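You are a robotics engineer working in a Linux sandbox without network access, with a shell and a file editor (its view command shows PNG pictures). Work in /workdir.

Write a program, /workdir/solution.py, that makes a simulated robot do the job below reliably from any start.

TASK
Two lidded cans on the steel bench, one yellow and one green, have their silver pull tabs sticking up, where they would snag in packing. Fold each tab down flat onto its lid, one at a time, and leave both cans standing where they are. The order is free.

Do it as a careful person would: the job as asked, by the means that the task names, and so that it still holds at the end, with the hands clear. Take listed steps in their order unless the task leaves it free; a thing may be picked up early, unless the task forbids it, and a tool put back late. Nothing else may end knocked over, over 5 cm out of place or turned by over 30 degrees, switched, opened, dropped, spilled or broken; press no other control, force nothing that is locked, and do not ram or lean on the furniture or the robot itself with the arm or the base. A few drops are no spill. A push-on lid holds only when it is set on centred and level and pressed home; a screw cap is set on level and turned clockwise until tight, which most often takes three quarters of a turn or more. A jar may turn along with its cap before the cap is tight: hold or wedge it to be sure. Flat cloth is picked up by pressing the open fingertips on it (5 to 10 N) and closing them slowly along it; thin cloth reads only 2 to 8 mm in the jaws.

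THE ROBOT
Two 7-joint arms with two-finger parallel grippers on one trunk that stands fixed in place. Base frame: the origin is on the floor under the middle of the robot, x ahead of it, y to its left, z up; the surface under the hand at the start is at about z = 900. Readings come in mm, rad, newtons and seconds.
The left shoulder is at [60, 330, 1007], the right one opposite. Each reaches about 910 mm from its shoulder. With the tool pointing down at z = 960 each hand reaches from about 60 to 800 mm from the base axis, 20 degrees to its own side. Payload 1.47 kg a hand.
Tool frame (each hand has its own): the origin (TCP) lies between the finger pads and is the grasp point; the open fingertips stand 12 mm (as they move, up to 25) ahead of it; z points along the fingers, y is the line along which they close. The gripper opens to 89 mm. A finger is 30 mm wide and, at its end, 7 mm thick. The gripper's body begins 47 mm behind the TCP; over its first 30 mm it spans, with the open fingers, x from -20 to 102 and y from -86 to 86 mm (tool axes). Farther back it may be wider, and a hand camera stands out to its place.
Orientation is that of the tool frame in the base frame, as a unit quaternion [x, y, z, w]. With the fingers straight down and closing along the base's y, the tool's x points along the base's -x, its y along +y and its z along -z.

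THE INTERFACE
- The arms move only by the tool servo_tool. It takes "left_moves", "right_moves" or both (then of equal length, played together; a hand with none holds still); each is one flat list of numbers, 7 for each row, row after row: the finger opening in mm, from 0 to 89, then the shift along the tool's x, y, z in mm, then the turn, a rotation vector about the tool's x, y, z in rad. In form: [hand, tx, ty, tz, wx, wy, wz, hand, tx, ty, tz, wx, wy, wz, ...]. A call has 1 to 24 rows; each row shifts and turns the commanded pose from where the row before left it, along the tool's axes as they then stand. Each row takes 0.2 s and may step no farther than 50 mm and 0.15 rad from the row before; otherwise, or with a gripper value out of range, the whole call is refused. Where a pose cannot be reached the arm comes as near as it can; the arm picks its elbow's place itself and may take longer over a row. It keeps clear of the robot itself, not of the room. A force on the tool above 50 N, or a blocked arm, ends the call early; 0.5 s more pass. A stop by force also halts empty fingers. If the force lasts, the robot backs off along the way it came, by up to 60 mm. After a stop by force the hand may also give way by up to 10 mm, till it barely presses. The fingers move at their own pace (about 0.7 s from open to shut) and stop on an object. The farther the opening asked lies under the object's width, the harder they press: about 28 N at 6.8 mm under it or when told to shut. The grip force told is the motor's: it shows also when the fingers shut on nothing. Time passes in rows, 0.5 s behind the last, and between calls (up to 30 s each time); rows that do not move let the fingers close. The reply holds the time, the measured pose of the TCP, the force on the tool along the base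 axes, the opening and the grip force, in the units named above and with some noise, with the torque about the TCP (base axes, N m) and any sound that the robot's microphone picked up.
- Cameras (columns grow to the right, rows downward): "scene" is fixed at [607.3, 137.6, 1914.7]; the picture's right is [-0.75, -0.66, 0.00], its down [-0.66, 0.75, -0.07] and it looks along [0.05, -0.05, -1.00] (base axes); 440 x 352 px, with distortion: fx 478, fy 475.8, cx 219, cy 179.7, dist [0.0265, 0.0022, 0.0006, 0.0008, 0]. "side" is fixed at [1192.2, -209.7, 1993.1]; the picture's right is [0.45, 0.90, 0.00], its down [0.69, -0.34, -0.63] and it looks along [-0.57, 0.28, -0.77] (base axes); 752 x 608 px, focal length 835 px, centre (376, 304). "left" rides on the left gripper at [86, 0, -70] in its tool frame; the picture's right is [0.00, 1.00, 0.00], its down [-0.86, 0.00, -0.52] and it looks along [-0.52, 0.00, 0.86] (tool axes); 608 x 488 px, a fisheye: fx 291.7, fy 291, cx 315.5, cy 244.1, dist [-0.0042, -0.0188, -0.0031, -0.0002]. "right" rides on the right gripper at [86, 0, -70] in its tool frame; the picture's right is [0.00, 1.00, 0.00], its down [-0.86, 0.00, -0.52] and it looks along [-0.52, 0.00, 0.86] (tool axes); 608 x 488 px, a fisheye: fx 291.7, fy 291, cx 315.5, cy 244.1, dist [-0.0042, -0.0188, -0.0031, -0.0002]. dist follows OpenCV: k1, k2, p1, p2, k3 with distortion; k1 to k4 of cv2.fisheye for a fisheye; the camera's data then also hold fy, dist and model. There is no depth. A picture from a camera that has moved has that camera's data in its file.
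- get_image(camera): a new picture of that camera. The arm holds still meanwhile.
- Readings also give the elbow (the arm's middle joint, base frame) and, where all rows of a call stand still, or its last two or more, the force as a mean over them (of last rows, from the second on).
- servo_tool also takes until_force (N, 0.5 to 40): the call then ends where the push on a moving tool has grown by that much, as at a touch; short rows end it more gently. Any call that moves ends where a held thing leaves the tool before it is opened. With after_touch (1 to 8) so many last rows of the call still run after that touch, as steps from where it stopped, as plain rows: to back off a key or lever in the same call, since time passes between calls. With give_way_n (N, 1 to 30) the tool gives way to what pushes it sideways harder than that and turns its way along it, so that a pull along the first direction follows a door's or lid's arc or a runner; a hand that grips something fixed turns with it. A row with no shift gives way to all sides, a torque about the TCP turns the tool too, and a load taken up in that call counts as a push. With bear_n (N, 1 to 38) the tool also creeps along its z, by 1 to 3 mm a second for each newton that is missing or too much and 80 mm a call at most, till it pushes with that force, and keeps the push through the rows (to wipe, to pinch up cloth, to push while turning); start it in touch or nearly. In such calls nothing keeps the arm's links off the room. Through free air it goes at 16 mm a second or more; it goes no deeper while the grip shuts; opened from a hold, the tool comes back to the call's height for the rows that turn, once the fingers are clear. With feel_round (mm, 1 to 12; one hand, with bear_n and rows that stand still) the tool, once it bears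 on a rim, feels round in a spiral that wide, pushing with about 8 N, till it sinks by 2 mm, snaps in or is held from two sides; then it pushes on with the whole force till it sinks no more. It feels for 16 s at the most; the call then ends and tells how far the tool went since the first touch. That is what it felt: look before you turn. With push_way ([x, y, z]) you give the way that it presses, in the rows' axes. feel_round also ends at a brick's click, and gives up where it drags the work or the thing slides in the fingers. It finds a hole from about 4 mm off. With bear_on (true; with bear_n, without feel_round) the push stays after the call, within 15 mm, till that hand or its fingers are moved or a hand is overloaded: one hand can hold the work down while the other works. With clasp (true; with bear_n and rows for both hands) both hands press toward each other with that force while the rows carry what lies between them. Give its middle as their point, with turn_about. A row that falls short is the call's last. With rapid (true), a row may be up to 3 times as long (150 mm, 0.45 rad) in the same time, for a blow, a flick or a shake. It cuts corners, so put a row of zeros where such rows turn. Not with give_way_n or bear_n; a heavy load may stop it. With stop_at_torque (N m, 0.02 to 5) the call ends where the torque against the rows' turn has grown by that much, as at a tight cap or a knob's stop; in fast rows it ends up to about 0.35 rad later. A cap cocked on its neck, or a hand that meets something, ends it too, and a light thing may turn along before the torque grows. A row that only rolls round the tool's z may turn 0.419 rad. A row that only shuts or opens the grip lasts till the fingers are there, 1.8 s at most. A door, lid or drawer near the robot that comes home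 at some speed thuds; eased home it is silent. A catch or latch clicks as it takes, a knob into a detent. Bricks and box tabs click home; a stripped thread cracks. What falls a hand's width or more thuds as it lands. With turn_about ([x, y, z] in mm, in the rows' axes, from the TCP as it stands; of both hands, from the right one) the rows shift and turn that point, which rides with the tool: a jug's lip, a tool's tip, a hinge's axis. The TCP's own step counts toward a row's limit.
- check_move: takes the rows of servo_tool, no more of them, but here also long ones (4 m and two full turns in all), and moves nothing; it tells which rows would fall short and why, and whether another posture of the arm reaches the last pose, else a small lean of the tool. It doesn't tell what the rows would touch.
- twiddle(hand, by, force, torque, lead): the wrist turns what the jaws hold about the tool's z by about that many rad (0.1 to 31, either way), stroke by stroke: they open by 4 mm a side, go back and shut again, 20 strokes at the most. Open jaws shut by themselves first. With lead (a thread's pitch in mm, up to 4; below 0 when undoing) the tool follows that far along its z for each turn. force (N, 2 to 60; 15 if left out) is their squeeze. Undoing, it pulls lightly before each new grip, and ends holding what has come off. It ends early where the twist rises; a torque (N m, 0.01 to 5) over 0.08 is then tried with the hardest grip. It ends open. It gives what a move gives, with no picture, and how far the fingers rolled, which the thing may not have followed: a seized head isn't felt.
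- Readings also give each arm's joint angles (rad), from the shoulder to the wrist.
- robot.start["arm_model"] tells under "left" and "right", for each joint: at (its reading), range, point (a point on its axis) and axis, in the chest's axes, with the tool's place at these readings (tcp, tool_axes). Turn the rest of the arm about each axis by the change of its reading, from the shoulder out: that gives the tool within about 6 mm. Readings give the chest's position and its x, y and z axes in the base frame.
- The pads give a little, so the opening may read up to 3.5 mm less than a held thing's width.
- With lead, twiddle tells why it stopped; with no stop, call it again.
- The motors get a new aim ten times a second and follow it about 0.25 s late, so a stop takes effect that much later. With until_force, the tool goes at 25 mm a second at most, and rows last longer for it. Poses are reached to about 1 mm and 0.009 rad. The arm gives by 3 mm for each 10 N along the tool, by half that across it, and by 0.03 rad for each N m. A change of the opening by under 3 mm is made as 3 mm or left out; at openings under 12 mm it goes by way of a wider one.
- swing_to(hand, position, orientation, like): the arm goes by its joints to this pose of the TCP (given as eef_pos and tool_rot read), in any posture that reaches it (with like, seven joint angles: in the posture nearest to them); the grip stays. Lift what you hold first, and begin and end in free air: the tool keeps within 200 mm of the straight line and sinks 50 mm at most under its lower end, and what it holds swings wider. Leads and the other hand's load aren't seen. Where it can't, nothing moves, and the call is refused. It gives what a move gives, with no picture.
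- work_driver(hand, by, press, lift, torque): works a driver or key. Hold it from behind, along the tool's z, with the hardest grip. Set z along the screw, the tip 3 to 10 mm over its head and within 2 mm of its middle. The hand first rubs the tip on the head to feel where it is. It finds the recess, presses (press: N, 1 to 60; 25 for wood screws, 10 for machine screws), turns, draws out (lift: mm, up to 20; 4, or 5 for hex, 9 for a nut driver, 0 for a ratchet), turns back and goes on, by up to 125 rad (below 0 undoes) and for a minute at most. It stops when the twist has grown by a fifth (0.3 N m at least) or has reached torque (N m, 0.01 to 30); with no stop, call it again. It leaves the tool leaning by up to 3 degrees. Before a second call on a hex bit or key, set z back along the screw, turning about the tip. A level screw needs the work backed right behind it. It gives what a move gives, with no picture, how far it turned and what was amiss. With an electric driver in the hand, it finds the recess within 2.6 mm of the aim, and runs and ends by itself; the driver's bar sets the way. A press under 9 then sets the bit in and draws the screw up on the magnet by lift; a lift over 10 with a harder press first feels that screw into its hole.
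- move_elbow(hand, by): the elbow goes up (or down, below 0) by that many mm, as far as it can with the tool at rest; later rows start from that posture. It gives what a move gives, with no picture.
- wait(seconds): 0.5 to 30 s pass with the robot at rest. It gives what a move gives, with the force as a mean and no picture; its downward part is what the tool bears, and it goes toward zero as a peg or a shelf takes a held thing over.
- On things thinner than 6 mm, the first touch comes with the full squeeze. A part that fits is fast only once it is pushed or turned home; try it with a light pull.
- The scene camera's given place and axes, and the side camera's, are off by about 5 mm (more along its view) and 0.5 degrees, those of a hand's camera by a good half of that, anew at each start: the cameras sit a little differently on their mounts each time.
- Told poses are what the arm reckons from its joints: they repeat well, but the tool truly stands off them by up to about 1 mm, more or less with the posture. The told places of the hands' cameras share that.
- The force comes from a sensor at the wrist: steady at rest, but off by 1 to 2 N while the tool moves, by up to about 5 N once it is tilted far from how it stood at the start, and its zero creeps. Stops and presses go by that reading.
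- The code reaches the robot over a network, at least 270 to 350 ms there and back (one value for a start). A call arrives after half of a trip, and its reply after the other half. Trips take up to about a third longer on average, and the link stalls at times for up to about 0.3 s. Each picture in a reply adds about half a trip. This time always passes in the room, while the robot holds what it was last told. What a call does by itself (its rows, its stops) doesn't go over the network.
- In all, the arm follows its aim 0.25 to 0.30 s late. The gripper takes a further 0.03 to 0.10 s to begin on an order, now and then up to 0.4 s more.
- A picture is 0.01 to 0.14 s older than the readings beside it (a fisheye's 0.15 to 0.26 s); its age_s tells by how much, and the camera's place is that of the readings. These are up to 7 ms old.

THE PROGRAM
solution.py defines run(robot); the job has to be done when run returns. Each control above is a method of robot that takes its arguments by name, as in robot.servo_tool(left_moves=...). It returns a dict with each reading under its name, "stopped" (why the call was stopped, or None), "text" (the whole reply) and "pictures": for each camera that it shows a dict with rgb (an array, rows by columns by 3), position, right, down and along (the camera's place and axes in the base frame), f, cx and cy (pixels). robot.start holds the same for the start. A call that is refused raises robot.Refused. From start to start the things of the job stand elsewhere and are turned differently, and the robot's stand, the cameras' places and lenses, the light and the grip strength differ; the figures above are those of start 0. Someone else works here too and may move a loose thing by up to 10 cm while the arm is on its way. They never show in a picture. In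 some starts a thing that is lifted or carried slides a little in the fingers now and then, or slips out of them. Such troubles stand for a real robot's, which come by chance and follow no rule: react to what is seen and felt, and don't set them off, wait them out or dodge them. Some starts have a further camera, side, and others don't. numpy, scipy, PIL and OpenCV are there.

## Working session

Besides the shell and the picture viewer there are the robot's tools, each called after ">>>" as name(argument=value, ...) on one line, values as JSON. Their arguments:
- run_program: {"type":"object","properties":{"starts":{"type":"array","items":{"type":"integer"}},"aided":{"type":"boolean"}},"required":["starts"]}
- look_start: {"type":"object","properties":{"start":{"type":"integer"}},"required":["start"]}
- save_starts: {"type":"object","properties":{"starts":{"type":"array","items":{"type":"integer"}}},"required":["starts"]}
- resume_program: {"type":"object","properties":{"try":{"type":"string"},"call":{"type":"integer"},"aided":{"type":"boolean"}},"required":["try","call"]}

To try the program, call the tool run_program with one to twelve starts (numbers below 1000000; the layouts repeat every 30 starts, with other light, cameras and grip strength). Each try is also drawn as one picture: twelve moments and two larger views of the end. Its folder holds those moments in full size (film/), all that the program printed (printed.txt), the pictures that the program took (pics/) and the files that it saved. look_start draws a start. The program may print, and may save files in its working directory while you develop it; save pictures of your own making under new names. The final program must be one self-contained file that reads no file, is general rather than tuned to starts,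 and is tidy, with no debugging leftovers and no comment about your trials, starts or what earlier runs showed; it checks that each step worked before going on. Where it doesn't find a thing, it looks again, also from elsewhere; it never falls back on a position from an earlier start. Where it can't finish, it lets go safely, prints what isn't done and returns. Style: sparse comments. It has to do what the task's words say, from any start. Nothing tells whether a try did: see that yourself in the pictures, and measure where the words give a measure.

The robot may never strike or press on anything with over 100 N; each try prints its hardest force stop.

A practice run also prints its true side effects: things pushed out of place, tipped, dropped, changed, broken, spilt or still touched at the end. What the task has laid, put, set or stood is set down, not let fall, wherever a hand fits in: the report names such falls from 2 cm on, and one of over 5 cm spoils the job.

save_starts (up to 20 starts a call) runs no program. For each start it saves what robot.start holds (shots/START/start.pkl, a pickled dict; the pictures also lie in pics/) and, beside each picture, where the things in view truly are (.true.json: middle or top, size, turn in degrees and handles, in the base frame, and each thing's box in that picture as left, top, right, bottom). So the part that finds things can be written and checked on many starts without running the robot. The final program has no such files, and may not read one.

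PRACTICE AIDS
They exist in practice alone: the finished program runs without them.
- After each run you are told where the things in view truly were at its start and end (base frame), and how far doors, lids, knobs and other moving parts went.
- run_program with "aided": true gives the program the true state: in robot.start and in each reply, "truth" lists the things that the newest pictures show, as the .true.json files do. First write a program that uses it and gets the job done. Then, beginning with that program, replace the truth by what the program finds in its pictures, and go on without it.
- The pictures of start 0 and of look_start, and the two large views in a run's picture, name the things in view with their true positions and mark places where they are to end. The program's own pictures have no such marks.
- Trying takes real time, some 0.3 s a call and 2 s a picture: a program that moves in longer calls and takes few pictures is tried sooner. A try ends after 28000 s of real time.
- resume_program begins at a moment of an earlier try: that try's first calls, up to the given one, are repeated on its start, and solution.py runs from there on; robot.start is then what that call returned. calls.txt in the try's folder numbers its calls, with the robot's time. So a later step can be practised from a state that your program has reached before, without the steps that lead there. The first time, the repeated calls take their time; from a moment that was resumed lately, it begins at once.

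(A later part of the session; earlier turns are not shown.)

View /workdir/v/scene0.png

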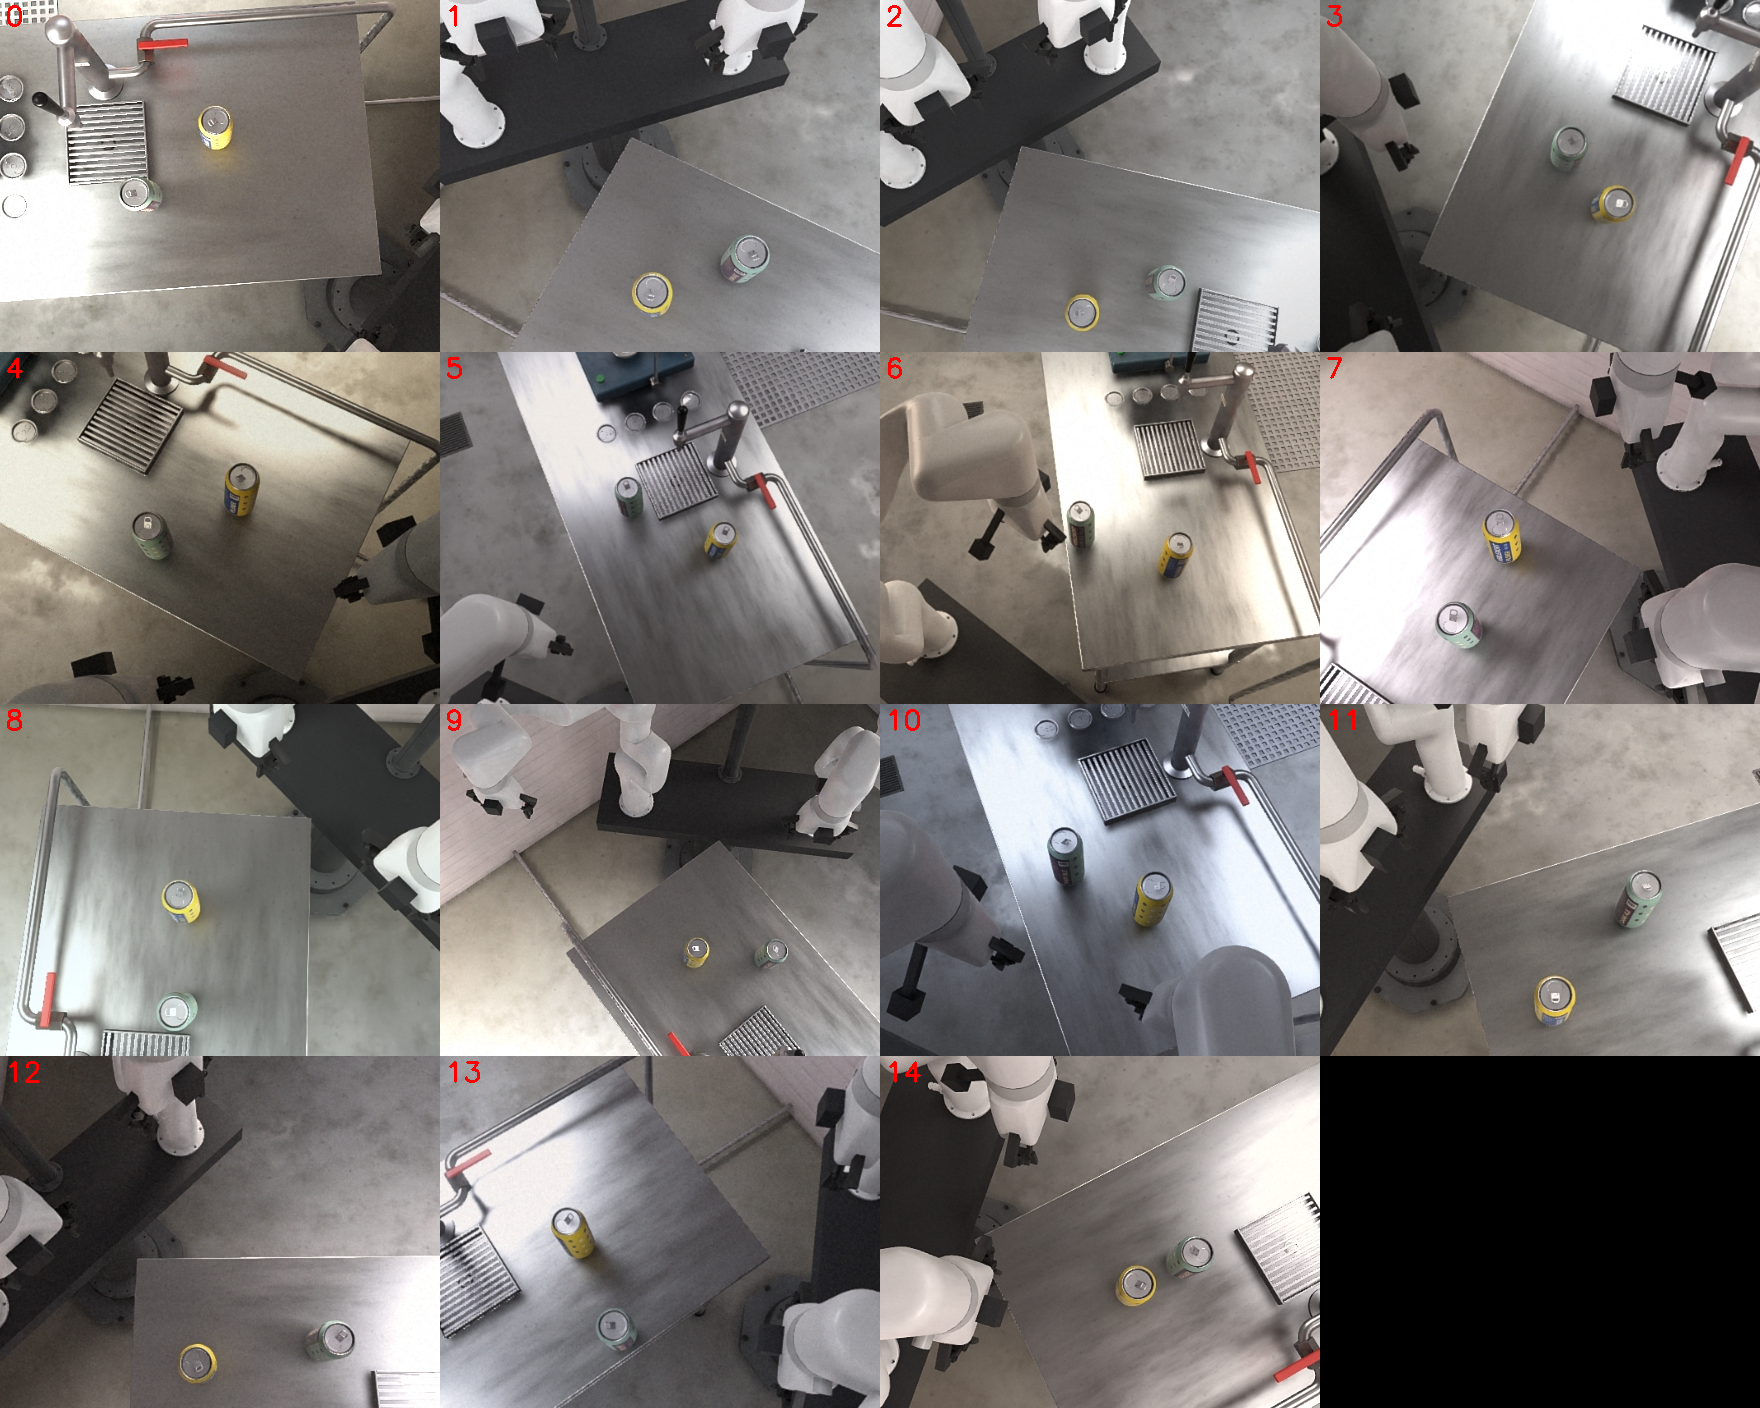

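View /workdir/v/scene1.png

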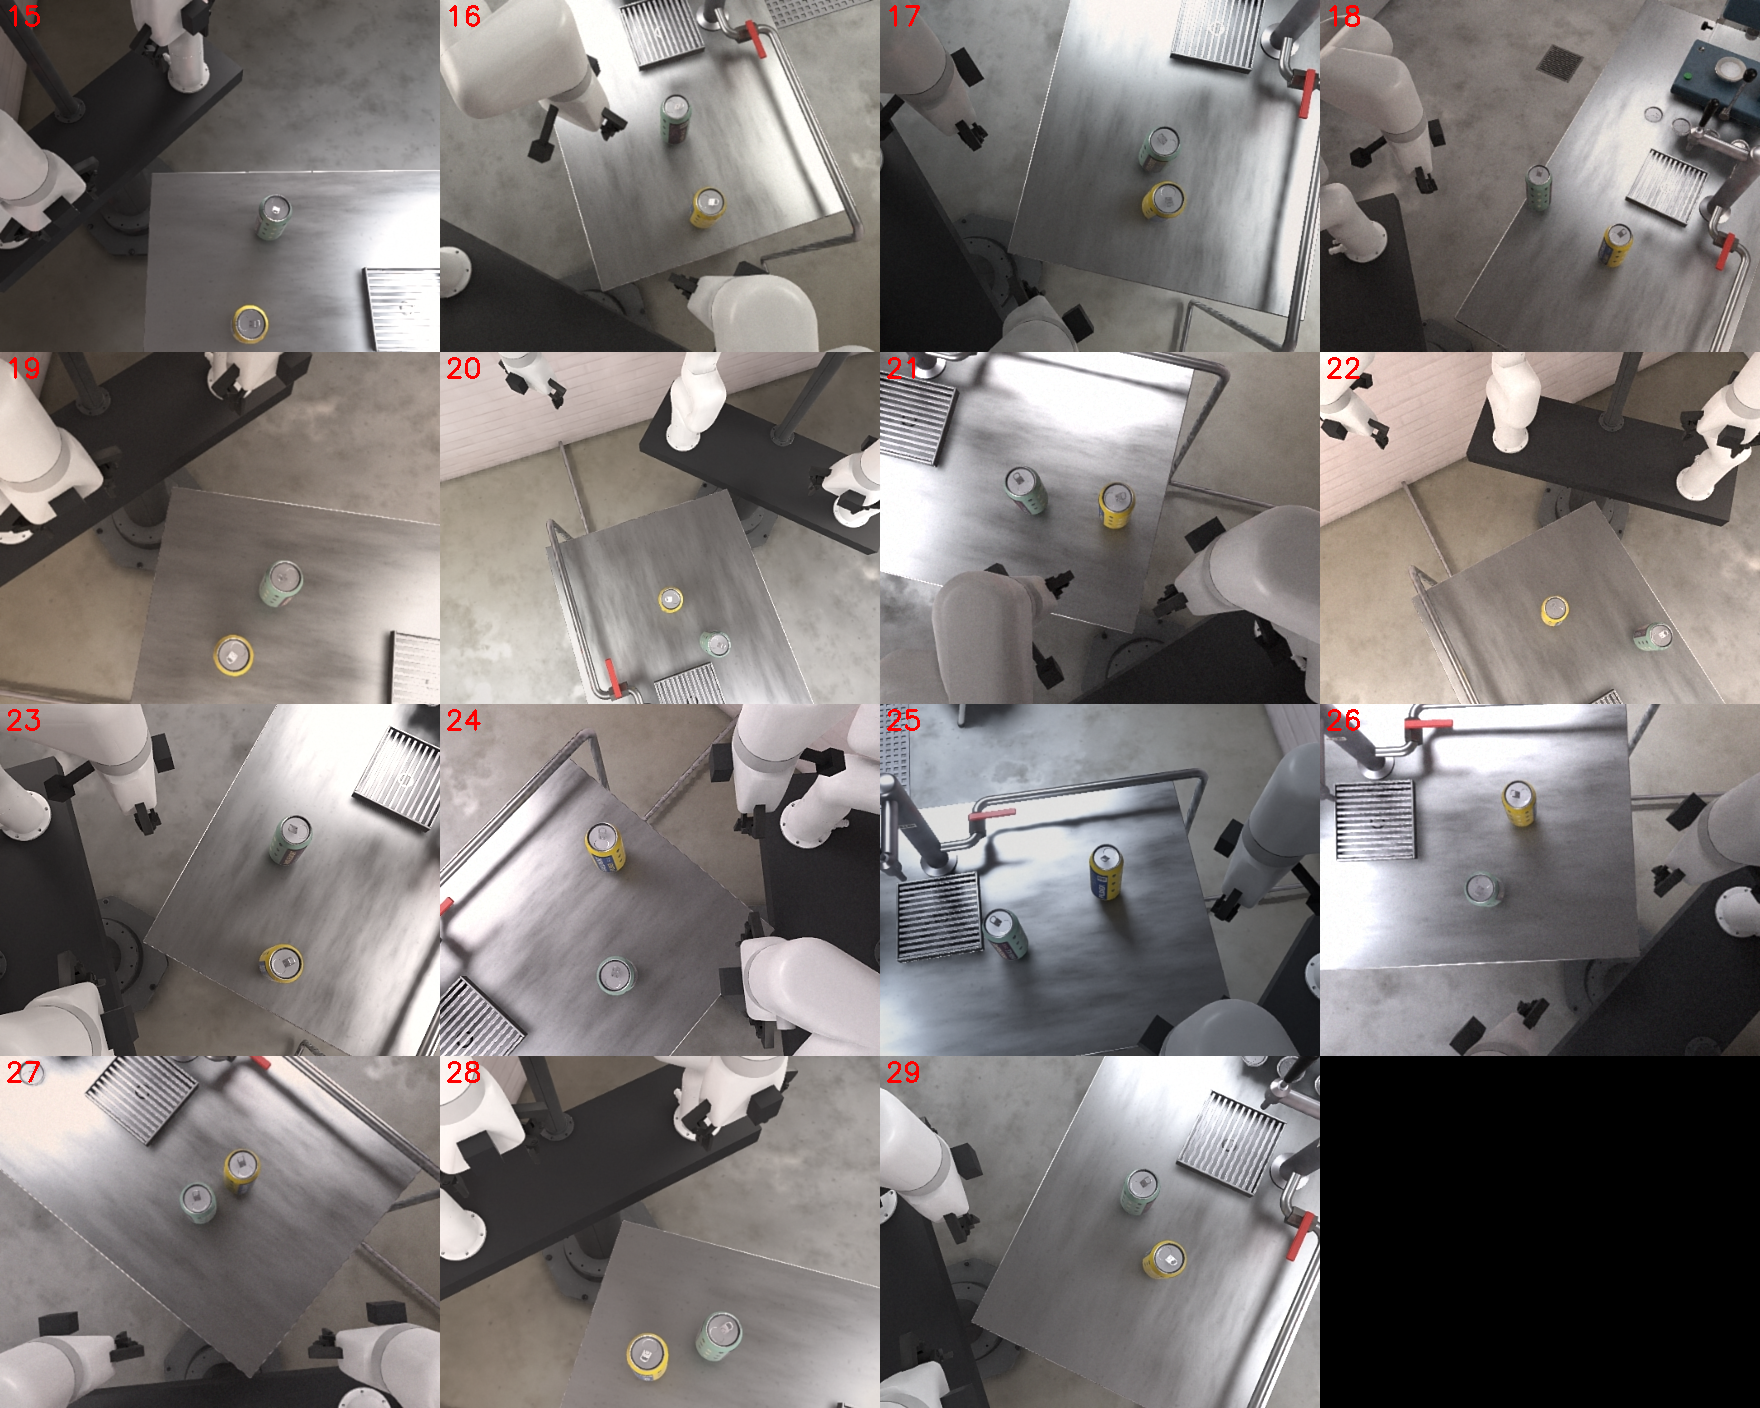

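```bash
cd /workdir && python3 -c "
import cv2,numpy as np,pickle
ims=[]
for s in [0,5,8,12,25,13]:
    im=cv2.imread(f'shots/{s}/pics/000_side.png')
    print(im.shape)
    im=cv2.resize(im,(600,485),interpolation=cv2.INTER_AREA)
    cv2.putText(im,str(s),(5,25),0,0.9,(0,0,255),2)
    ims.append(im)
cv2.imwrite(f'v/a.png',np.vstack([np.hstack(ims[i*3:i*3+3]) for i in range(2)]))
for s in range(30):
    d=pickle.load(open(f'shots/{s}/start.pkl','rb'))
    p=d['pictures']
    print(s,[ (c,p[c]['rgb'].shape[:2],p[c]['f'],p[c].get('model')) for c in p], d['left_tool_rot'],d['right_tool_rot'],d['chest position'])
" | cut -c1-330
```

```text
(608, 752, 3)
(608, 752, 3)
(608, 752, 3)
(608, 752, 3)
(608, 752, 3)
(608, 752, 3)
0 [('scene', (352, 440), 478.0, 'radial'), ('right', (488, 608), 291.7, 'fisheye'), ('left', (488, 608), 291.7, 'fisheye'), ('side', (608, 752), 835.2, None)] [0.0, 1.0, 0.0, 0.0] [0.0, 1.0, 0.0, -0.001] [0.1, 0.2, 1007.0]
1 [('scene', (352, 440), 478.0, 'radial'), ('right', (488, 608), 291.7, 'fisheye'), ('left', (488, 608), 291.7, 'fisheye'), ('side', (608, 752), 835.2, None)] [0.0, 1.0, 0.0, 0.0] [0.0, 1.0, 0.0, 0.0] [-0.0, 0.2, 1007.0]
2 [('scene', (352, 440), 426.6, 'radial'), ('right', (488, 608), 291.7, 'fisheye'), ('left', (488, 608), 291.7, 'fisheye'), ('side', (608, 752), 835.2, None)] [0.0, 1.0, 0.0, 0.0] [0.001, 1.0, 0.0, 0.001] [-0.0, 0.0, 1007.0]
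3 [('scene', (352, 440), 478.0, 'radial'), ('right', (488, 608), 291.7, 'fisheye'), ('left', (488, 608), 291.7, 'fisheye'), ('side', (608, 752), 835.2, None)] [-0.001, 1.0, 0.0, 0.0] [0.0, 1.0, -0.001, 0.0] [-0.0, -0.0, 1007.0]
4 [('scene', (352, 440), 478.0, 'radial'), ('right', (488, 608), 291.7, 'fisheye'), ('left', (488, 608), 291.7, 'fisheye'), ('side', (608, 752), 835.2, None)] [0.001, 1.0, 0.0, 0.0] [0.0, 1.0, 0.0, 0.0] [-0.0, -0.0, 1007.1]
5 [('scene', (352, 440), 478.0, 'radial'), ('right', (488, 608), 291.7, 'fisheye'), ('left', (488, 608), 291.7, 'fisheye'), ('side', (608, 752), 571.7, None)] [0.0, 1.0, 0.0, 0.0] [0.0, 1.0, 0.0, 0.001] [0.0, 0.1, 1007.0]
6 [('scene', (352, 440), 478.0, 'radial'), ('right', (488, 608), 291.7, 'fisheye'), ('left', (488, 608), 291.7, 'fisheye'), ('side', (608, 752), 835.2, None)] [0.0, 1.0, 0.0, 0.0] [0.0, 1.0, 0.0, 0.0] [-0.1, -0.2, 1006.9]
7 [('scene', (352, 440), 478.0, 'radial'), ('right', (488, 608), 291.7, 'fisheye'), ('left', (488, 608), 291.7, 'fisheye'), ('side', (608, 752), 835.2, None)] [-0.001, 1.0, 0.0, 0.0] [-0.001, 1.0, 0.001, 0.0] [-0.1, 0.2, 1007.1]
8 [('scene', (352, 440), 478.0, 'radial'), ('right', (488, 608), 291.7, 'fisheye'), ('left', (488, 608), 291.7, 'fisheye'), ('side', (608, 752), 835.2, None)] [-0.001, 1.0, -0.001, 0.001] [0.0, 1.0, 0.0, 0.0] [0.0, 0.0, 1006.8]
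9 [('scene', (352, 440), 478.0, 'radial'), ('right', (488, 608), 291.7, 'fisheye'), ('left', (488, 608), 291.7, 'fisheye'), ('side', (608, 752), 631.5, None)] [0.0, 1.0, 0.001, 0.0] [0.002, 1.0, -0.001, 0.001] [-0.0, 0.0, 1007.0]
10 [('scene', (352, 440), 478.0, 'radial'), ('right', (488, 608), 291.7, 'fisheye'), ('left', (488, 608), 291.7, 'fisheye'), ('side', (608, 752), 835.2, None)] [0.002, 1.0, 0.0, 0.0] [0.0, 1.0, 0.0, 0.0] [0.1, -0.0, 1007.2]
11 [('scene', (352, 440), 478.0, 'radial'), ('right', (488, 608), 291.7, 'fisheye'), ('left', (488, 608), 291.7, 'fisheye'), ('side', (608, 752), 835.2, None)] [0.0, 1.0, 0.0, 0.0] [0.0, 1.0, 0.0, 0.0] [0.1, -0.0, 1007.0]
12 [('scene', (352, 440), 478.0, 'radial'), ('right', (488, 608), 291.7, 'fisheye'), ('left', (488, 608), 291.7, 'fisheye'), ('side', (608, 752), 777.7, None)] [-0.001, 1.0, -0.001, 0.0] [0.0, 1.0, 0.0, 0.0] [0.0, -0.1, 1007.2]
13 [('scene', (352, 440), 478.0, 'radial'), ('right', (488, 608), 291.7, 'fisheye'), ('left', (488, 608), 291.7, 'fisheye'), ('side', (608, 752), 835.2, None)] [0.0, 1.0, -0.001, -0.001] [0.0, 1.0, 0.0, -0.001] [-0.1, 0.1, 1007.0]
14 [('scene', (352, 440), 478.0, 'radial'), ('right', (488, 608), 291.7, 'fisheye'), ('left', (488, 608), 291.7, 'fisheye'), ('side', (608, 752), 835.2, None)] [0.0, 1.0, -0.001, 0.0] [0.0, 1.0, 0.0, 0.0] [0.0, -0.1, 1007.0]
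15 [('scene', (352, 440), 433.5, 'radial'), ('right', (488, 608), 291.7, 'fisheye'), ('left', (488, 608), 291.7, 'fisheye'), ('side', (608, 752), 835.2, None)] [-0.001, 1.0, 0.0, 0.0] [0.0, 1.0, 0.0, 0.0] [0.1, -0.0, 1007.0]
16 [('scene', (352, 440), 429.3, 'radial'), ('right', (488, 608), 291.7, 'fisheye'), ('left', (488, 608), 291.7, 'fisheye'), ('side', (608, 752), 835.2, None)] [-0.001, 1.0, 0.0, 0.0] [0.0, 1.0, 0.0, 0.0] [-0.1, -0.1, 1007.1]
17 [('scene', (352, 440), 478.0, 'radial'), ('right', (488, 608), 291.7, 'fisheye'), ('left', (488, 608), 291.7, 'fisheye'), ('side', (608, 752), 835.2, None)] [0.0, 1.0, 0.0, 0.0] [-0.001, 1.0, 0.0, 0.0] [-0.1, -0.0, 1007.2]
18 [('scene', (352, 440), 478.0, 'radial'), ('right', (488, 608), 291.7, 'fisheye'), ('left', (488, 608), 291.7, 'fisheye'), ('side', (608, 752), 668.9, None)] [-0.001, 1.0, 0.001, 0.0] [0.0, 1.0, 0.0, 0.0] [-0.1, 0.1, 1007.0]
19 [('scene', (352, 440), 474.6, 'radial'), ('right', (488, 608), 291.7, 'fisheye'), ('left', (488, 608), 291.7, 'fisheye'), ('side', (608, 752), 835.2, None)] [0.0, 1.0, 0.001, 0.0] [-0.001, 1.0, 0.0, 0.0] [-0.0, -0.0, 1006.8]
20 [('scene', (352, 440), 378.9, 'radial'), ('right', (488, 608), 291.7, 'fisheye'), ('left', (488, 608), 291.7, 'fisheye'), ('side', (608, 752), 765.5, None)] [0.0, 1.0, 0.0, 0.0] [0.0, 1.0, 0.0, 0.0] [-0.1, -0.0, 1007.2]
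21 [('scene', (352, 440), 478.0, 'radial'), ('right', (488, 608), 291.7, 'fisheye'), ('left', (488, 608), 291.7, 'fisheye'), ('side', (608, 752), 835.2, None)] [0.0, 1.0, 0.0, 0.0] [0.001, 1.0, 0.001, 0.0] [0.0, 0.0, 1007.1]
22 [('scene', (352, 440), 412.4, 'radial'), ('right', (488, 608), 291.7, 'fisheye'), ('left', (488, 608), 291.7, 'fisheye'), ('side', (608, 752), 732.1, None)] [0.0, 1.0, 0.0, 0.0] [0.001, 1.0, -0.001, 0.0] [0.0, -0.2, 1007.0]
23 [('scene', (352, 440), 478.0, 'radial'), ('right', (488, 608), 291.7, 'fisheye'), ('left', (488, 608), 291.7, 'fisheye'), ('side', (608, 752), 835.2, None)] [0.0, 1.0, 0.0, -0.001] [0.0, 1.0, 0.0, 0.0] [0.1, -0.0, 1006.8]
24 [('scene', (352, 440), 478.0, 'radial'), ('right', (488, 608), 291.7, 'fisheye'), ('left', (488, 608), 291.7, 'fisheye'), ('side', (608, 752), 835.2, None)] [0.0, 1.0, 0.0, 0.001] [-0.001, 1.0, 0.001, 0.001] [-0.1, 0.0, 1006.9]
25 [('scene', (352, 440), 478.0, 'radial'), ('right', (488, 608), 291.7, 'fisheye'), ('left', (488, 608), 291.7, 'fisheye'), ('side', (608, 752), 835.2, None)] [0.002, 1.0, 0.001, 0.0] [0.0, 1.0, -0.001, 0.0] [0.0, 0.0, 1007.1]
26 [('scene', (352, 440), 450.0, 'radial'), ('right', (488, 608), 291.7, 'fisheye'), ('left', (488, 608), 291.7, 'fisheye'), ('side', (608, 752), 835.2, None)] [-0.001, 1.0, 0.0, 0.0] [-0.002, 1.0, 0.0, -0.001] [-0.0, 0.1, 1006.9]
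27 [('scene', (352, 440), 478.0, 'radial'), ('right', (488, 608), 291.7, 'fisheye'), ('left', (488, 608), 291.7, 'fisheye'), ('side', (608, 752), 835.2, None)] [0.0, 1.0, 0.0, 0.0] [-0.001, 1.0, 0.001, 0.0] [0.1, 0.1, 1007.1]
28 [('scene', (352, 440), 478.0, 'radial'), ('right', (488, 608), 291.7, 'fisheye'), ('left', (488, 608), 291.7, 'fisheye'), ('side', (608, 752), 835.2, None)] [0.0, 1.0, 0.0, 0.0] [0.0, 1.0, -0.001, -0.001] [-0.0, 0.1, 1007.1]
29 [('scene', (352, 440), 478.0, 'radial'), ('right', (488, 608), 291.7, 'fisheye'), ('left', (488, 608), 291.7, 'fisheye'), ('side', (608, 752), 835.2, None)] [0.0, 1.0, 0.0, -0.001] [0.0, 1.0, 0.0, 0.0] [0.0, 0.2, 1007.1]
```

View /workdir/v/a.png

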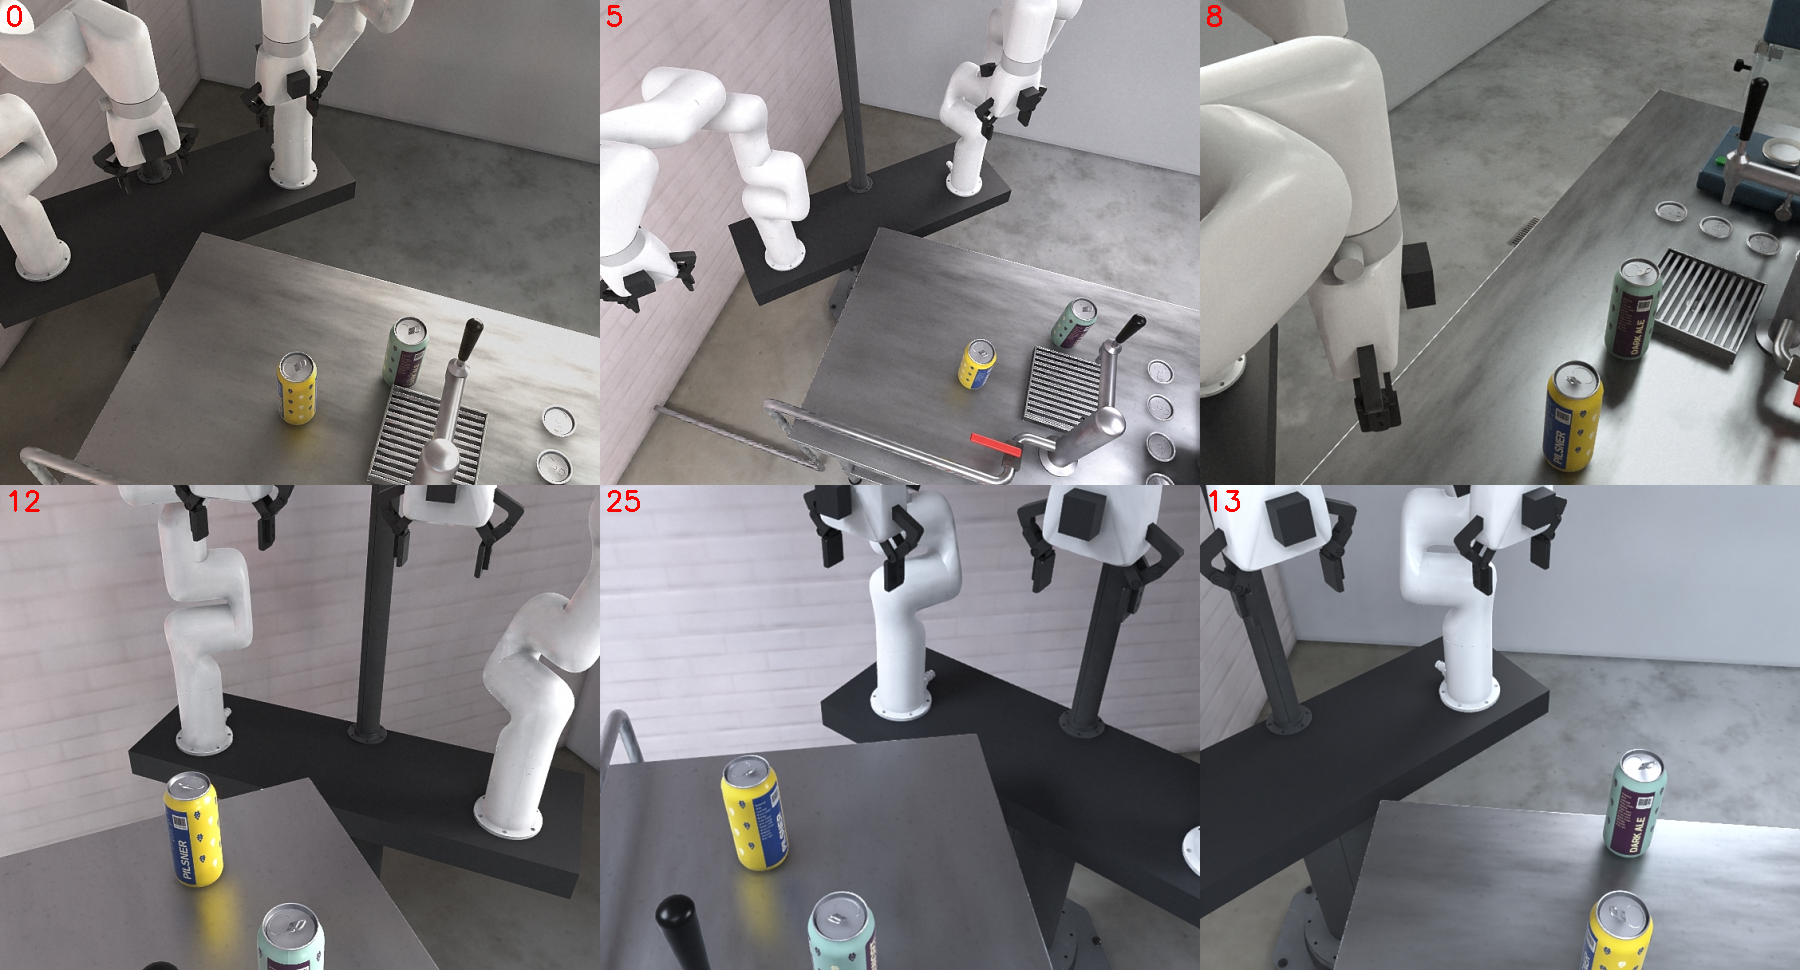

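```bash
cd /workdir && cat > lib.py <<'E'
import numpy as np, cv2, json, glob, pickle
from scipy.spatial.transform import Rotation as Rot
class Cam:
    def __init__(s,p):
        s.pos=np.array(p['position'],float)
        R=np.array([p['right'],p['down'],p['along']],float)
        u,_,vt=np.linalg.svd(R); s.R=u@vt
        s.f=np.array([p['f'],p.get('fy',p['f'])]); s.c=np.array([p['cx'],p['cy']])
        s.model=p.get('model'); s.d=np.array(p.get('dist',[0]*5),float)
        s.rgb=p.get('rgb')
        s.K=np.array([[s.f[0],0,s.c[0]],[0,s.f[1],s.c[1]],[0,0,1]])
    def project(s,P):
        q=(np.asarray(P,float)-s.pos)@s.R.T
        x,y,z=q[...,0],q[...,1],q[...,2]
        if s.model=='fisheye':
            r=np.hypot(x,y)+1e-9; t=np.arctan2(r,z); t2=t*t; k=s.d
            m=t*(1+t2*(k[0]+t2*(k[1]+t2*(k[2]+t2*k[3]))))/r
            u,v=x*m,y*m
        else:
            x=x/z;y=y/z;r2=x*x+y*y;k1,k2,p1,p2,k3=s.d
            m=1+r2*(k1+r2*(k2+r2*k3))
            u=x*m+2*p1*x*y+p2*(r2+2*x*x); v=y*m+p1*(r2+2*y*y)+2*p2*x*y
        return np.stack([u,v],-1)*s.f+s.c
    def ray(s,uv):
        p=np.array(uv,float).reshape(-1,1,2)
        if s.model=='fisheye': n=cv2.fisheye.undistortPoints(p,s.K,s.d[:4])
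        else: n=cv2.undistortPoints(p,s.K,s.d)
        d=np.c_[n.reshape(-1,2),np.ones(len(p))]@s.R
        return (d/np.linalg.norm(d,axis=1,keepdims=True)).squeeze()
def tri(cams,uvs):
    A=np.zeros((3,3));b=np.zeros(3)
    for c,uv in zip(cams,uvs):
        d=c.ray(uv);M=np.eye(3)-np.outer(d,d);A+=M;b+=M@c.pos
    return np.linalg.solve(A,b)
def load(s): return pickle.load(open(f'shots/{s}/start.pkl','rb'))
def truth(s):
    th={}
    for f in glob.glob(f'shots/{s}/pics/*.true.json'):
        for t in json.load(open(f))['things']:
            if 'pivot' in t: th[tuple(t['pivot'])]=t
    return sorted(th.values(),key=lambda t:t['pivot'][1])
def loadpic(path):
    p=json.load(open(path[:-4]+'.json')); p['rgb']=cv2.imread(path)[...,::-1].copy(); return p
E
python3 -c "
from lib import *
d=load(0);a=Cam(d['pictures']['scene']);b=Cam(d['pictures']['side'])
print('handle top',tri([a,b],[(39,98),(595,406)]))
print('handle base',tri([a,b],[(66,119),(573,459)]))
print('column top',tri([a,b],[(58,29),(553,573)]))
print('lid',tri([a,b],[(215,119),(373,459)]),tri([a,b],[(135,194),(515,414)]))
for s in range(30):
    print(s,[ (round(np.hypot(t['pivot'][0]-60,t['pivot'][1]+330)),round(np.hypot(t['pivot'][0]-60,t['pivot'][1]-330))) for t in truth(s)])
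"

```

```text
handle top [ 889.79380521  179.69482218 1289.71876882]
handle base [ 886.43768414  182.85105184 1174.87725146]
column top [ 986.67527797   85.55533641 1187.87636456]
lid [ 728.59145901   13.5491466  1055.25535399] [ 748.36234775  212.44524312 1046.87991826]
0 [(756, 747), (881, 710)]
1 [(617, 670), (705, 581)]
2 [(632, 728), (746, 680)]
3 [(634, 705), (671, 608)]
4 [(639, 672), (719, 555)]
5 [(692, 747), (837, 671)]
6 [(534, 636), (620, 451)]
7 [(509, 692), (667, 685)]
8 [(590, 653), (785, 705)]
9 [(625, 696), (721, 579)]
10 [(620, 638), (742, 575)]
11 [(560, 664), (739, 598)]
12 [(547, 608), (778, 643)]
13 [(746, 727), (747, 553)]
14 [(596, 632), (708, 662)]
15 [(663, 748), (667, 556)]
16 [(423, 650), (616, 657)]
17 [(554, 708), (633, 692)]
18 [(730, 690), (758, 507)]
19 [(619, 720), (645, 597)]
20 [(624, 729), (736, 691)]
21 [(457, 610), (619, 614)]
22 [(653, 676), (800, 577)]
23 [(481, 687), (656, 622)]
24 [(481, 736), (572, 564)]
25 [(555, 714), (722, 661)]
26 [(587, 713), (615, 556)]
27 [(615, 696), (609, 603)]
28 [(552, 644), (639, 598)]
29 [(646, 687), (720, 625)]
```

```bash
cd /workdir && cat > base_explore.py <<'E'
import numpy as np, json, pickle
from scipy.spatial.transform import Rotation as Rot
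class Bot:
    def __init__(s,robot):
        s.r=robot; s.last=robot.start; s.open={'left':89,'right':89}
    def pose(s,h):
        return np.array(s.last[h+'_eef_pos'],float), Rot.from_quat(s.last[h+'_tool_rot'])
    def rows(s,h,p,R,step=45,ang=0.13,minn=1):
        p0,R0=s.pose(h)
        rv=(R0.inv()*R).as_rotvec()
        n=int(max(minn,np.ceil(np.linalg.norm(p-p0)/step),np.ceil(np.linalg.norm(rv)/ang)))
        out=[]
        for i in range(n):
            Ri=R0*Rot.from_rotvec(rv*i/n)
            out.append([s.open[h],*Ri.inv().apply((p-p0)/n),*(rv/n)])
        return out
    def go(s,h,p,R,step=45,minn=1,**kw):
        rows=s.rows(h,np.array(p,float),R,step,minn=minn)
        for i in range(0,len(rows),24):
            s.last=s.r.servo_tool(**{h+'_moves':[float(x) for r in rows[i:i+24] for x in r]},**kw)
        s.log(h,p)
        return s.last
    def log(s,h,p=None):
        l=s.last
        print(h,'t',l['time_s'],'want',None if p is None else np.round(p,1),'at',l[h+'_eef_pos'],'q',l[h+'_tool_rot'],'F',l[h+'_ft_force'],'T',l[h+'_wrist_torque'],'w',l[h+'_gripper_width'],'stop',l['stopped'],list(l.get('pictures',{})),[(t['now']) for t in tr(l) if 'now' in t])
    def pic(s,c):
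        s.last=s.r.get_image(camera=c); print('pic',c,[(t['name'],t['centre'],t.get('now')) for t in tr(s.last)]); return s.last['pictures'][c]
def tr(l):
    t=l.get('truth',[])
    return t['things'] if isinstance(t,dict) else t
DOWN=Rot.from_quat([0,1,0,0])
def orient(yaw,tilt=0):
    return Rot.from_euler('z',yaw)*Rot.from_euler('y',-tilt)*DOWN
E
cat base_explore.py > solution.py; cat >> solution.py <<'E'
def run(robot):
    b=Bot(robot)
    print(robot.start['truth'])
    tabs=sorted([t for t in tr(robot.start) if 'pivot' in t],key=lambda t:t['pivot'][1])
    t=tabs[0]; c=np.array(t['pivot']); d=np.array(t['handles'][0])-c; d[2]=0; d/=np.linalg.norm(d)
    h='right'; R=orient(0)
    b.open[h]=0
    b.go(h,c+[0,0,150],R); print(b.last['text']); b.pic(h)
    b.go(h,c+[0,0,80],R); b.pic(h)
    b.go(h,c+[40,0,60],R); b.pic(h)
    b.go(h,c+[70,0,50],R); b.pic(h)
    b.go(h,c+[0,0,50],R); b.pic(h)
    b.go('left',c+[0,190,110],orient(-np.pi/2,0.5)); b.pic('left')
    p=c+d*8
    b.go(h,p+[0,0,50],R)
    b.go(h,p+[0,0,10],R,step=3,until_force=2); print(b.last['text']); b.pic(h); b.pic('left')
    for i in range(16):
        q,_=b.pose(h)
        b.last=robot.servo_tool(right_moves=[0,0,0,1.5,0,0,0]+[0]*21); b.log(h)
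        b.pic('left')
        if abs(b.last[h+'_ft_force'][2])>18: break
    b.pic(h)
    b.go(h,p+[0,0,50],R); b.pic(h); b.pic('left')
    b.go(h,c+[40,0,60],R); b.pic(h)
E
```

```text
(no output)
```

>>> run_program(starts=[21], aided=true)

```text
start 21: the program crashed; ended at 3 s after 2 calls; force stops 0; side effects: none; picture: runs/003_start21/film.png
truly, at the start (base frame, mm): can tab middle [466.0, -132.0, 1061.0], turned to 40.0 degrees (shut 0.0, open 85.0); can tab middle [588.0, 6.0, 1061.0], turned to 40.0 degrees (shut 0.0, open 85.0); dark ale can middle [581.0, 5.0, 978.0], turned -155.0 degrees; pilsner can middle [468.0, -124.0, 978.0], turned 161.0 degrees
truly, at the end (base frame, mm): can tab middle [466.0, -132.0, 1061.0], turned to 40.0 degrees (shut 0.0, open 85.0); can tab middle [588.0, 6.0, 1061.0], turned to 40.0 degrees (shut 0.0, open 85.0); pilsner can middle [468.0, -124.0, 978.0], turned 161.0 degrees; dark ale can middle [581.0, 5.0, 978.0], turned -155.0 degrees
truly, parts that move: can tab turns from 0 (shut) to 85 (open) degrees: 40 at the start, 40 to 40 on the way, 40 at the end; can tab turns from 0 (shut) to 85 (open) degrees: 40 at the start, 40 to 40 on the way, 40 at the end
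0], 'handles': [[464.0, -137.0, 1065.0]], 'moves': 'turns', 'axis': [-0.94, 0.33, 0.0], 'pivot': [468.0, -124.0, 1053.0], 'now': 40.0, 'shut_open': [0.0, 85.0]}, {'name': 'can tab', 'centre': [588.0, 6.0, 1061.0], 'handles': [[594.0, 6.0, 1065.0]], 'moves': 'turns', 'axis': [0.09, -1.0, 0.0], 'pivot': [581.0, 5.0, 1053.0], 'now': 40.0, 'shut_open': [0.0, 85.0]}, {'name': 'dark ale can', 'centre': [581.0, 5.0, 978.0], 'size': [66.0, 66.0, 157.0], 'yaw': -155.0, 'tilt': 0, 'foot_top_z': [900.0, 1057.0]}, {'name': 'pilsner can', 'centre': [468.0, -124.0, 978.0], 'size': [66.0, 66.0, 157.0], 'yaw': 161.0, 'tilt': 0, 'foot_top_z': [900.0, 1057.0]}]
right t 2.6 want [ 468. -124. 1203.] at [467.0, -123.8, 1203.9] q [0.0, 1.0, 0.0, -0.001] F [-0.2, -0.4, -0.3] T [0.07, -0.04, -0.01] w 0.0 stop None [] [40.0, 40.0]
time_s: 2.6
left_eef_pos: [380.7, 91.7, 1176.7]
left_tool_rot: [0.0, 1.0, 0.0, 0.0]
left_ft_force: [0.3, 0.0, -0.3]
left_wrist_torque: [-0.02, 0.05, 0.01]
left_gripper_width: 88.8
left_finger_force: 0.1
left_joint angles: [0.7, -0.201, -0.051, 1.649, -0.01, 1.693, -2.492]
left_elbow: [55.9, 337.1, 1305.0]
right_eef_pos: [467.0, -123.8, 1203.9]
right_tool_rot: [0.0, 1.0, 0.0, -0.001]
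right_ft_force: [-0.2, -0.4, -0.3]
right_wrist_torque: [0.07, -0.04, -0.01]
right_gripper_width: 0.0
right_finger_force: 22.3
right_joint angles: [0.756, 0.044, -0.302, 1.299, 0.014, 1.803, -2.684]
right_elbow: [116.0, -298.0, 1297.9]
right joints allow a turn about the tool's z of: [5.76, -0.349]
chest position: [0.0, 0.0, 1007.1]
chest axes: [[1.0, 0.0, 0.0], [0.0, 1.0, 0.0], [0.0, 0.0, 1.0]]
pic right [('can tab', [466.0, -132.0, 1061.0], 40.0), ('can tab', [588.0, 6.0, 1061.0], 40.0), ('pilsner can', [468.0, -124.0, 978.0], None), ('dark ale can', [581.0, 5.0, 978.0], None)]
Traceback (most recent call last):
  File "solution.py", line 42, in run
    b.go(h,c+[0,0,80],R); b.pic(h)
    ~~~~^^^^^^^^^^^^^^^^
  File "solution.py", line 18, in go
    rows=s.rows(h,np.array(p,float),R,step,minn=minn)
  File "solution.py", line 9, in rows
    p0,R0=s.pose(h)
          ~~~~~~^^^
  File "solution.py", line 7, in pose
    return np.array(s.last[h+'_eef_pos'],float), Rot.from_quat(s.last[h+'_tool_rot'])
                    ~~~~~~^^^^^^^^^^^^^^
KeyError: 'right_eef_pos'
```

```bash
cd /workdir && sed -i "s/s.last=s.r.get_image(camera=c); print('pic',c,\[(t\['name'\],t\['centre'\],t.get('now')) for t in tr(s.last)\]); return s.last\['pictures'\]\[c\]/l=s.r.get_image(camera=c); print('pic',c,[(t['centre'],t.get('now')) for t in tr(l)]); return l['pictures'][c]/" base_explore.py solution.py && grep -n "get_image" solution.py
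```

```text
27:        l=s.r.get_image(camera=c); print('pic',c,[(t['centre'],t.get('now')) for t in tr(l)]); return l['pictures'][c]
```

>>> run_program(starts=[21], aided=true)

```text
start 21: the program ran to its end; ended at 61 s after 54 calls; force stops 0; side effects: none; picture: runs/004_start21/film.png
truly, at the start (base frame, mm): can tab middle [466.0, -132.0, 1061.0], turned to 40.0 degrees (shut 0.0, open 85.0); can tab middle [588.0, 6.0, 1061.0], turned to 40.0 degrees (shut 0.0, open 85.0); dark ale can middle [581.0, 5.0, 978.0], turned -155.0 degrees; pilsner can middle [468.0, -124.0, 978.0], turned 161.0 degrees
truly, at the end (base frame, mm): can tab middle [465.0, -134.0, 1054.0], turned to -0.0 degrees (shut 0.0, open 85.0); can tab middle [588.0, 6.0, 1061.0], turned to 40.0 degrees (shut 0.0, open 85.0); pilsner can middle [468.0, -124.0, 978.0], turned 161.0 degrees; dark ale can middle [581.0, 5.0, 978.0], turned -155.0 degrees; beer valve middle [888.0, -83.0, 995.0], turned to 0.0 degrees (shut 0.0, open 90.0)
truly, parts that move: can tab turns from 0 (shut) to 85 (open) degrees: 40 at the start, 0 to 40 on the way, -0 at the end; can tab turns from 0 (shut) to 85 (open) degrees: 40 at the start, 40 to 40 on the way, 40 at the end; beer valve turns from 0 (shut) to 90 (open) degrees: 0 at the start, 0 to 0 on the way, 0 at the end; can tab turns from 0 (shut) to 85 (open) degrees: -0 at the start, -0 to -0 on the way, -0 at the end
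0 stop None [] [-0.0, 40.0, 0.0]
pic left [([465.0, -134.0, 1054.0], -0.0), ([588.0, 6.0, 1061.0], 40.0), ([468.0, -124.0, 978.0], None), ([581.0, 5.0, 978.0], None), ([888.0, -83.0, 995.0], 0.0)]
right t 49.2 want None at [466.0, -131.2, 1078.9] q [0.0, 1.0, 0.003, 0.002] F [-2.7, -1.8, 12.2] T [-0.02, 0.05, 0.01] w 0.0 stop None [] [-0.0, 40.0, 0.0]
pic left [([465.0, -134.0, 1054.0], -0.0), ([588.0, 6.0, 1061.0], 40.0), ([468.0, -124.0, 979.0], None), ([581.0, 5.0, 978.0], None), ([888.0, -83.0, 995.0], 0.0)]
right t 51.3 want None at [465.9, -131.3, 1078.9] q [-0.001, 1.0, 0.003, 0.003] F [-2.4, -1.3, 13.3] T [0.04, 0.08, -0.01] w 0.0 stop None [] [-0.0, 40.0, 0.0]
pic left [([465.0, -134.0, 1054.0], -0.0), ([588.0, 6.0, 1061.0], 40.0), ([468.0, -124.0, 978.0], None), ([581.0, 5.0, 978.0], None), ([888.0, -83.0, 995.0], 0.0)]
right t 53.5 want None at [465.9, -131.3, 1078.9] q [-0.001, 1.0, 0.004, 0.003] F [-2.4, -1.0, 14.7] T [0.03, 0.03, 0.0] w 0.0 stop None [] [-0.0, 40.0, 0.0]
pic left [([465.0, -134.0, 1054.0], -0.0), ([588.0, 6.0, 1061.0], 40.0), ([468.0, -124.0, 978.0], None), ([581.0, 5.0, 978.0], None), ([888.0, -83.0, 995.0], 0.0)]
right t 55.7 want None at [465.9, -131.3, 1078.8] q [-0.001, 1.0, 0.004, 0.004] F [-3.0, -1.5, 17.8] T [0.01, 0.1, 0.01] w 0.0 stop None [] [-0.0, 40.0, 0.0]
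pic left [([465.0, -134.0, 1054.0], -0.0), ([588.0, 6.0, 1061.0], 40.0), ([468.0, -124.0, 978.0], None), ([581.0, 5.0, 978.0], None), ([888.0, -83.0, 995.0], 0.0)]
pic right [([465.0, -134.0, 1054.0], -0.0), ([588.0, 6.0, 1061.0], 40.0), ([468.0, -124.0, 978.0], None), ([581.0, 5.0, 978.0], None), ([888.0, -83.0, 995.0], 0.0)]
right t 57.8 want [ 465.6 -131.6 1103. ] at [465.0, -131.6, 1090.0] q [0.003, 1.0, -0.002, -0.005] F [0.4, -0.9, -0.4] T [0.14, 0.04, -0.01] w 0.0 stop None [] [-0.0, 40.0, 0.0]
pic right [([465.0, -134.0, 1054.0], -0.0), ([588.0, 6.0, 1061.0], 40.0), ([468.0, -124.0, 978.0], None), ([581.0, 5.0, 978.0], None), ([888.0, -83.0, 995.0], 0.0)]
pic left [([465.0, -134.0, 1054.0], -0.0), ([588.0, 6.0, 1061.0], 40.0), ([468.0, -124.0, 978.0], None), ([581.0, 5.0, 978.0], None), ([888.0, -83.0, 995.0], 0.0)]
right t 60.1 want [ 508. -124. 1113.] at [508.4, -123.7, 1113.9] q [-0.001, 1.0, -0.001, 0.001] F [-0.4, -0.1, -0.2] T [0.02, -0.06, -0.01] w 0.0 stop None [] [-0.0, 40.0, 0.0]
pic right [([465.0, -134.0, 1054.0], -0.0), ([588.0, 6.0, 1061.0], 40.0), ([468.0, -124.0, 978.0], None), ([581.0, 5.0, 978.0], None), ([888.0, -83.0, 995.0], 0.0)]
```

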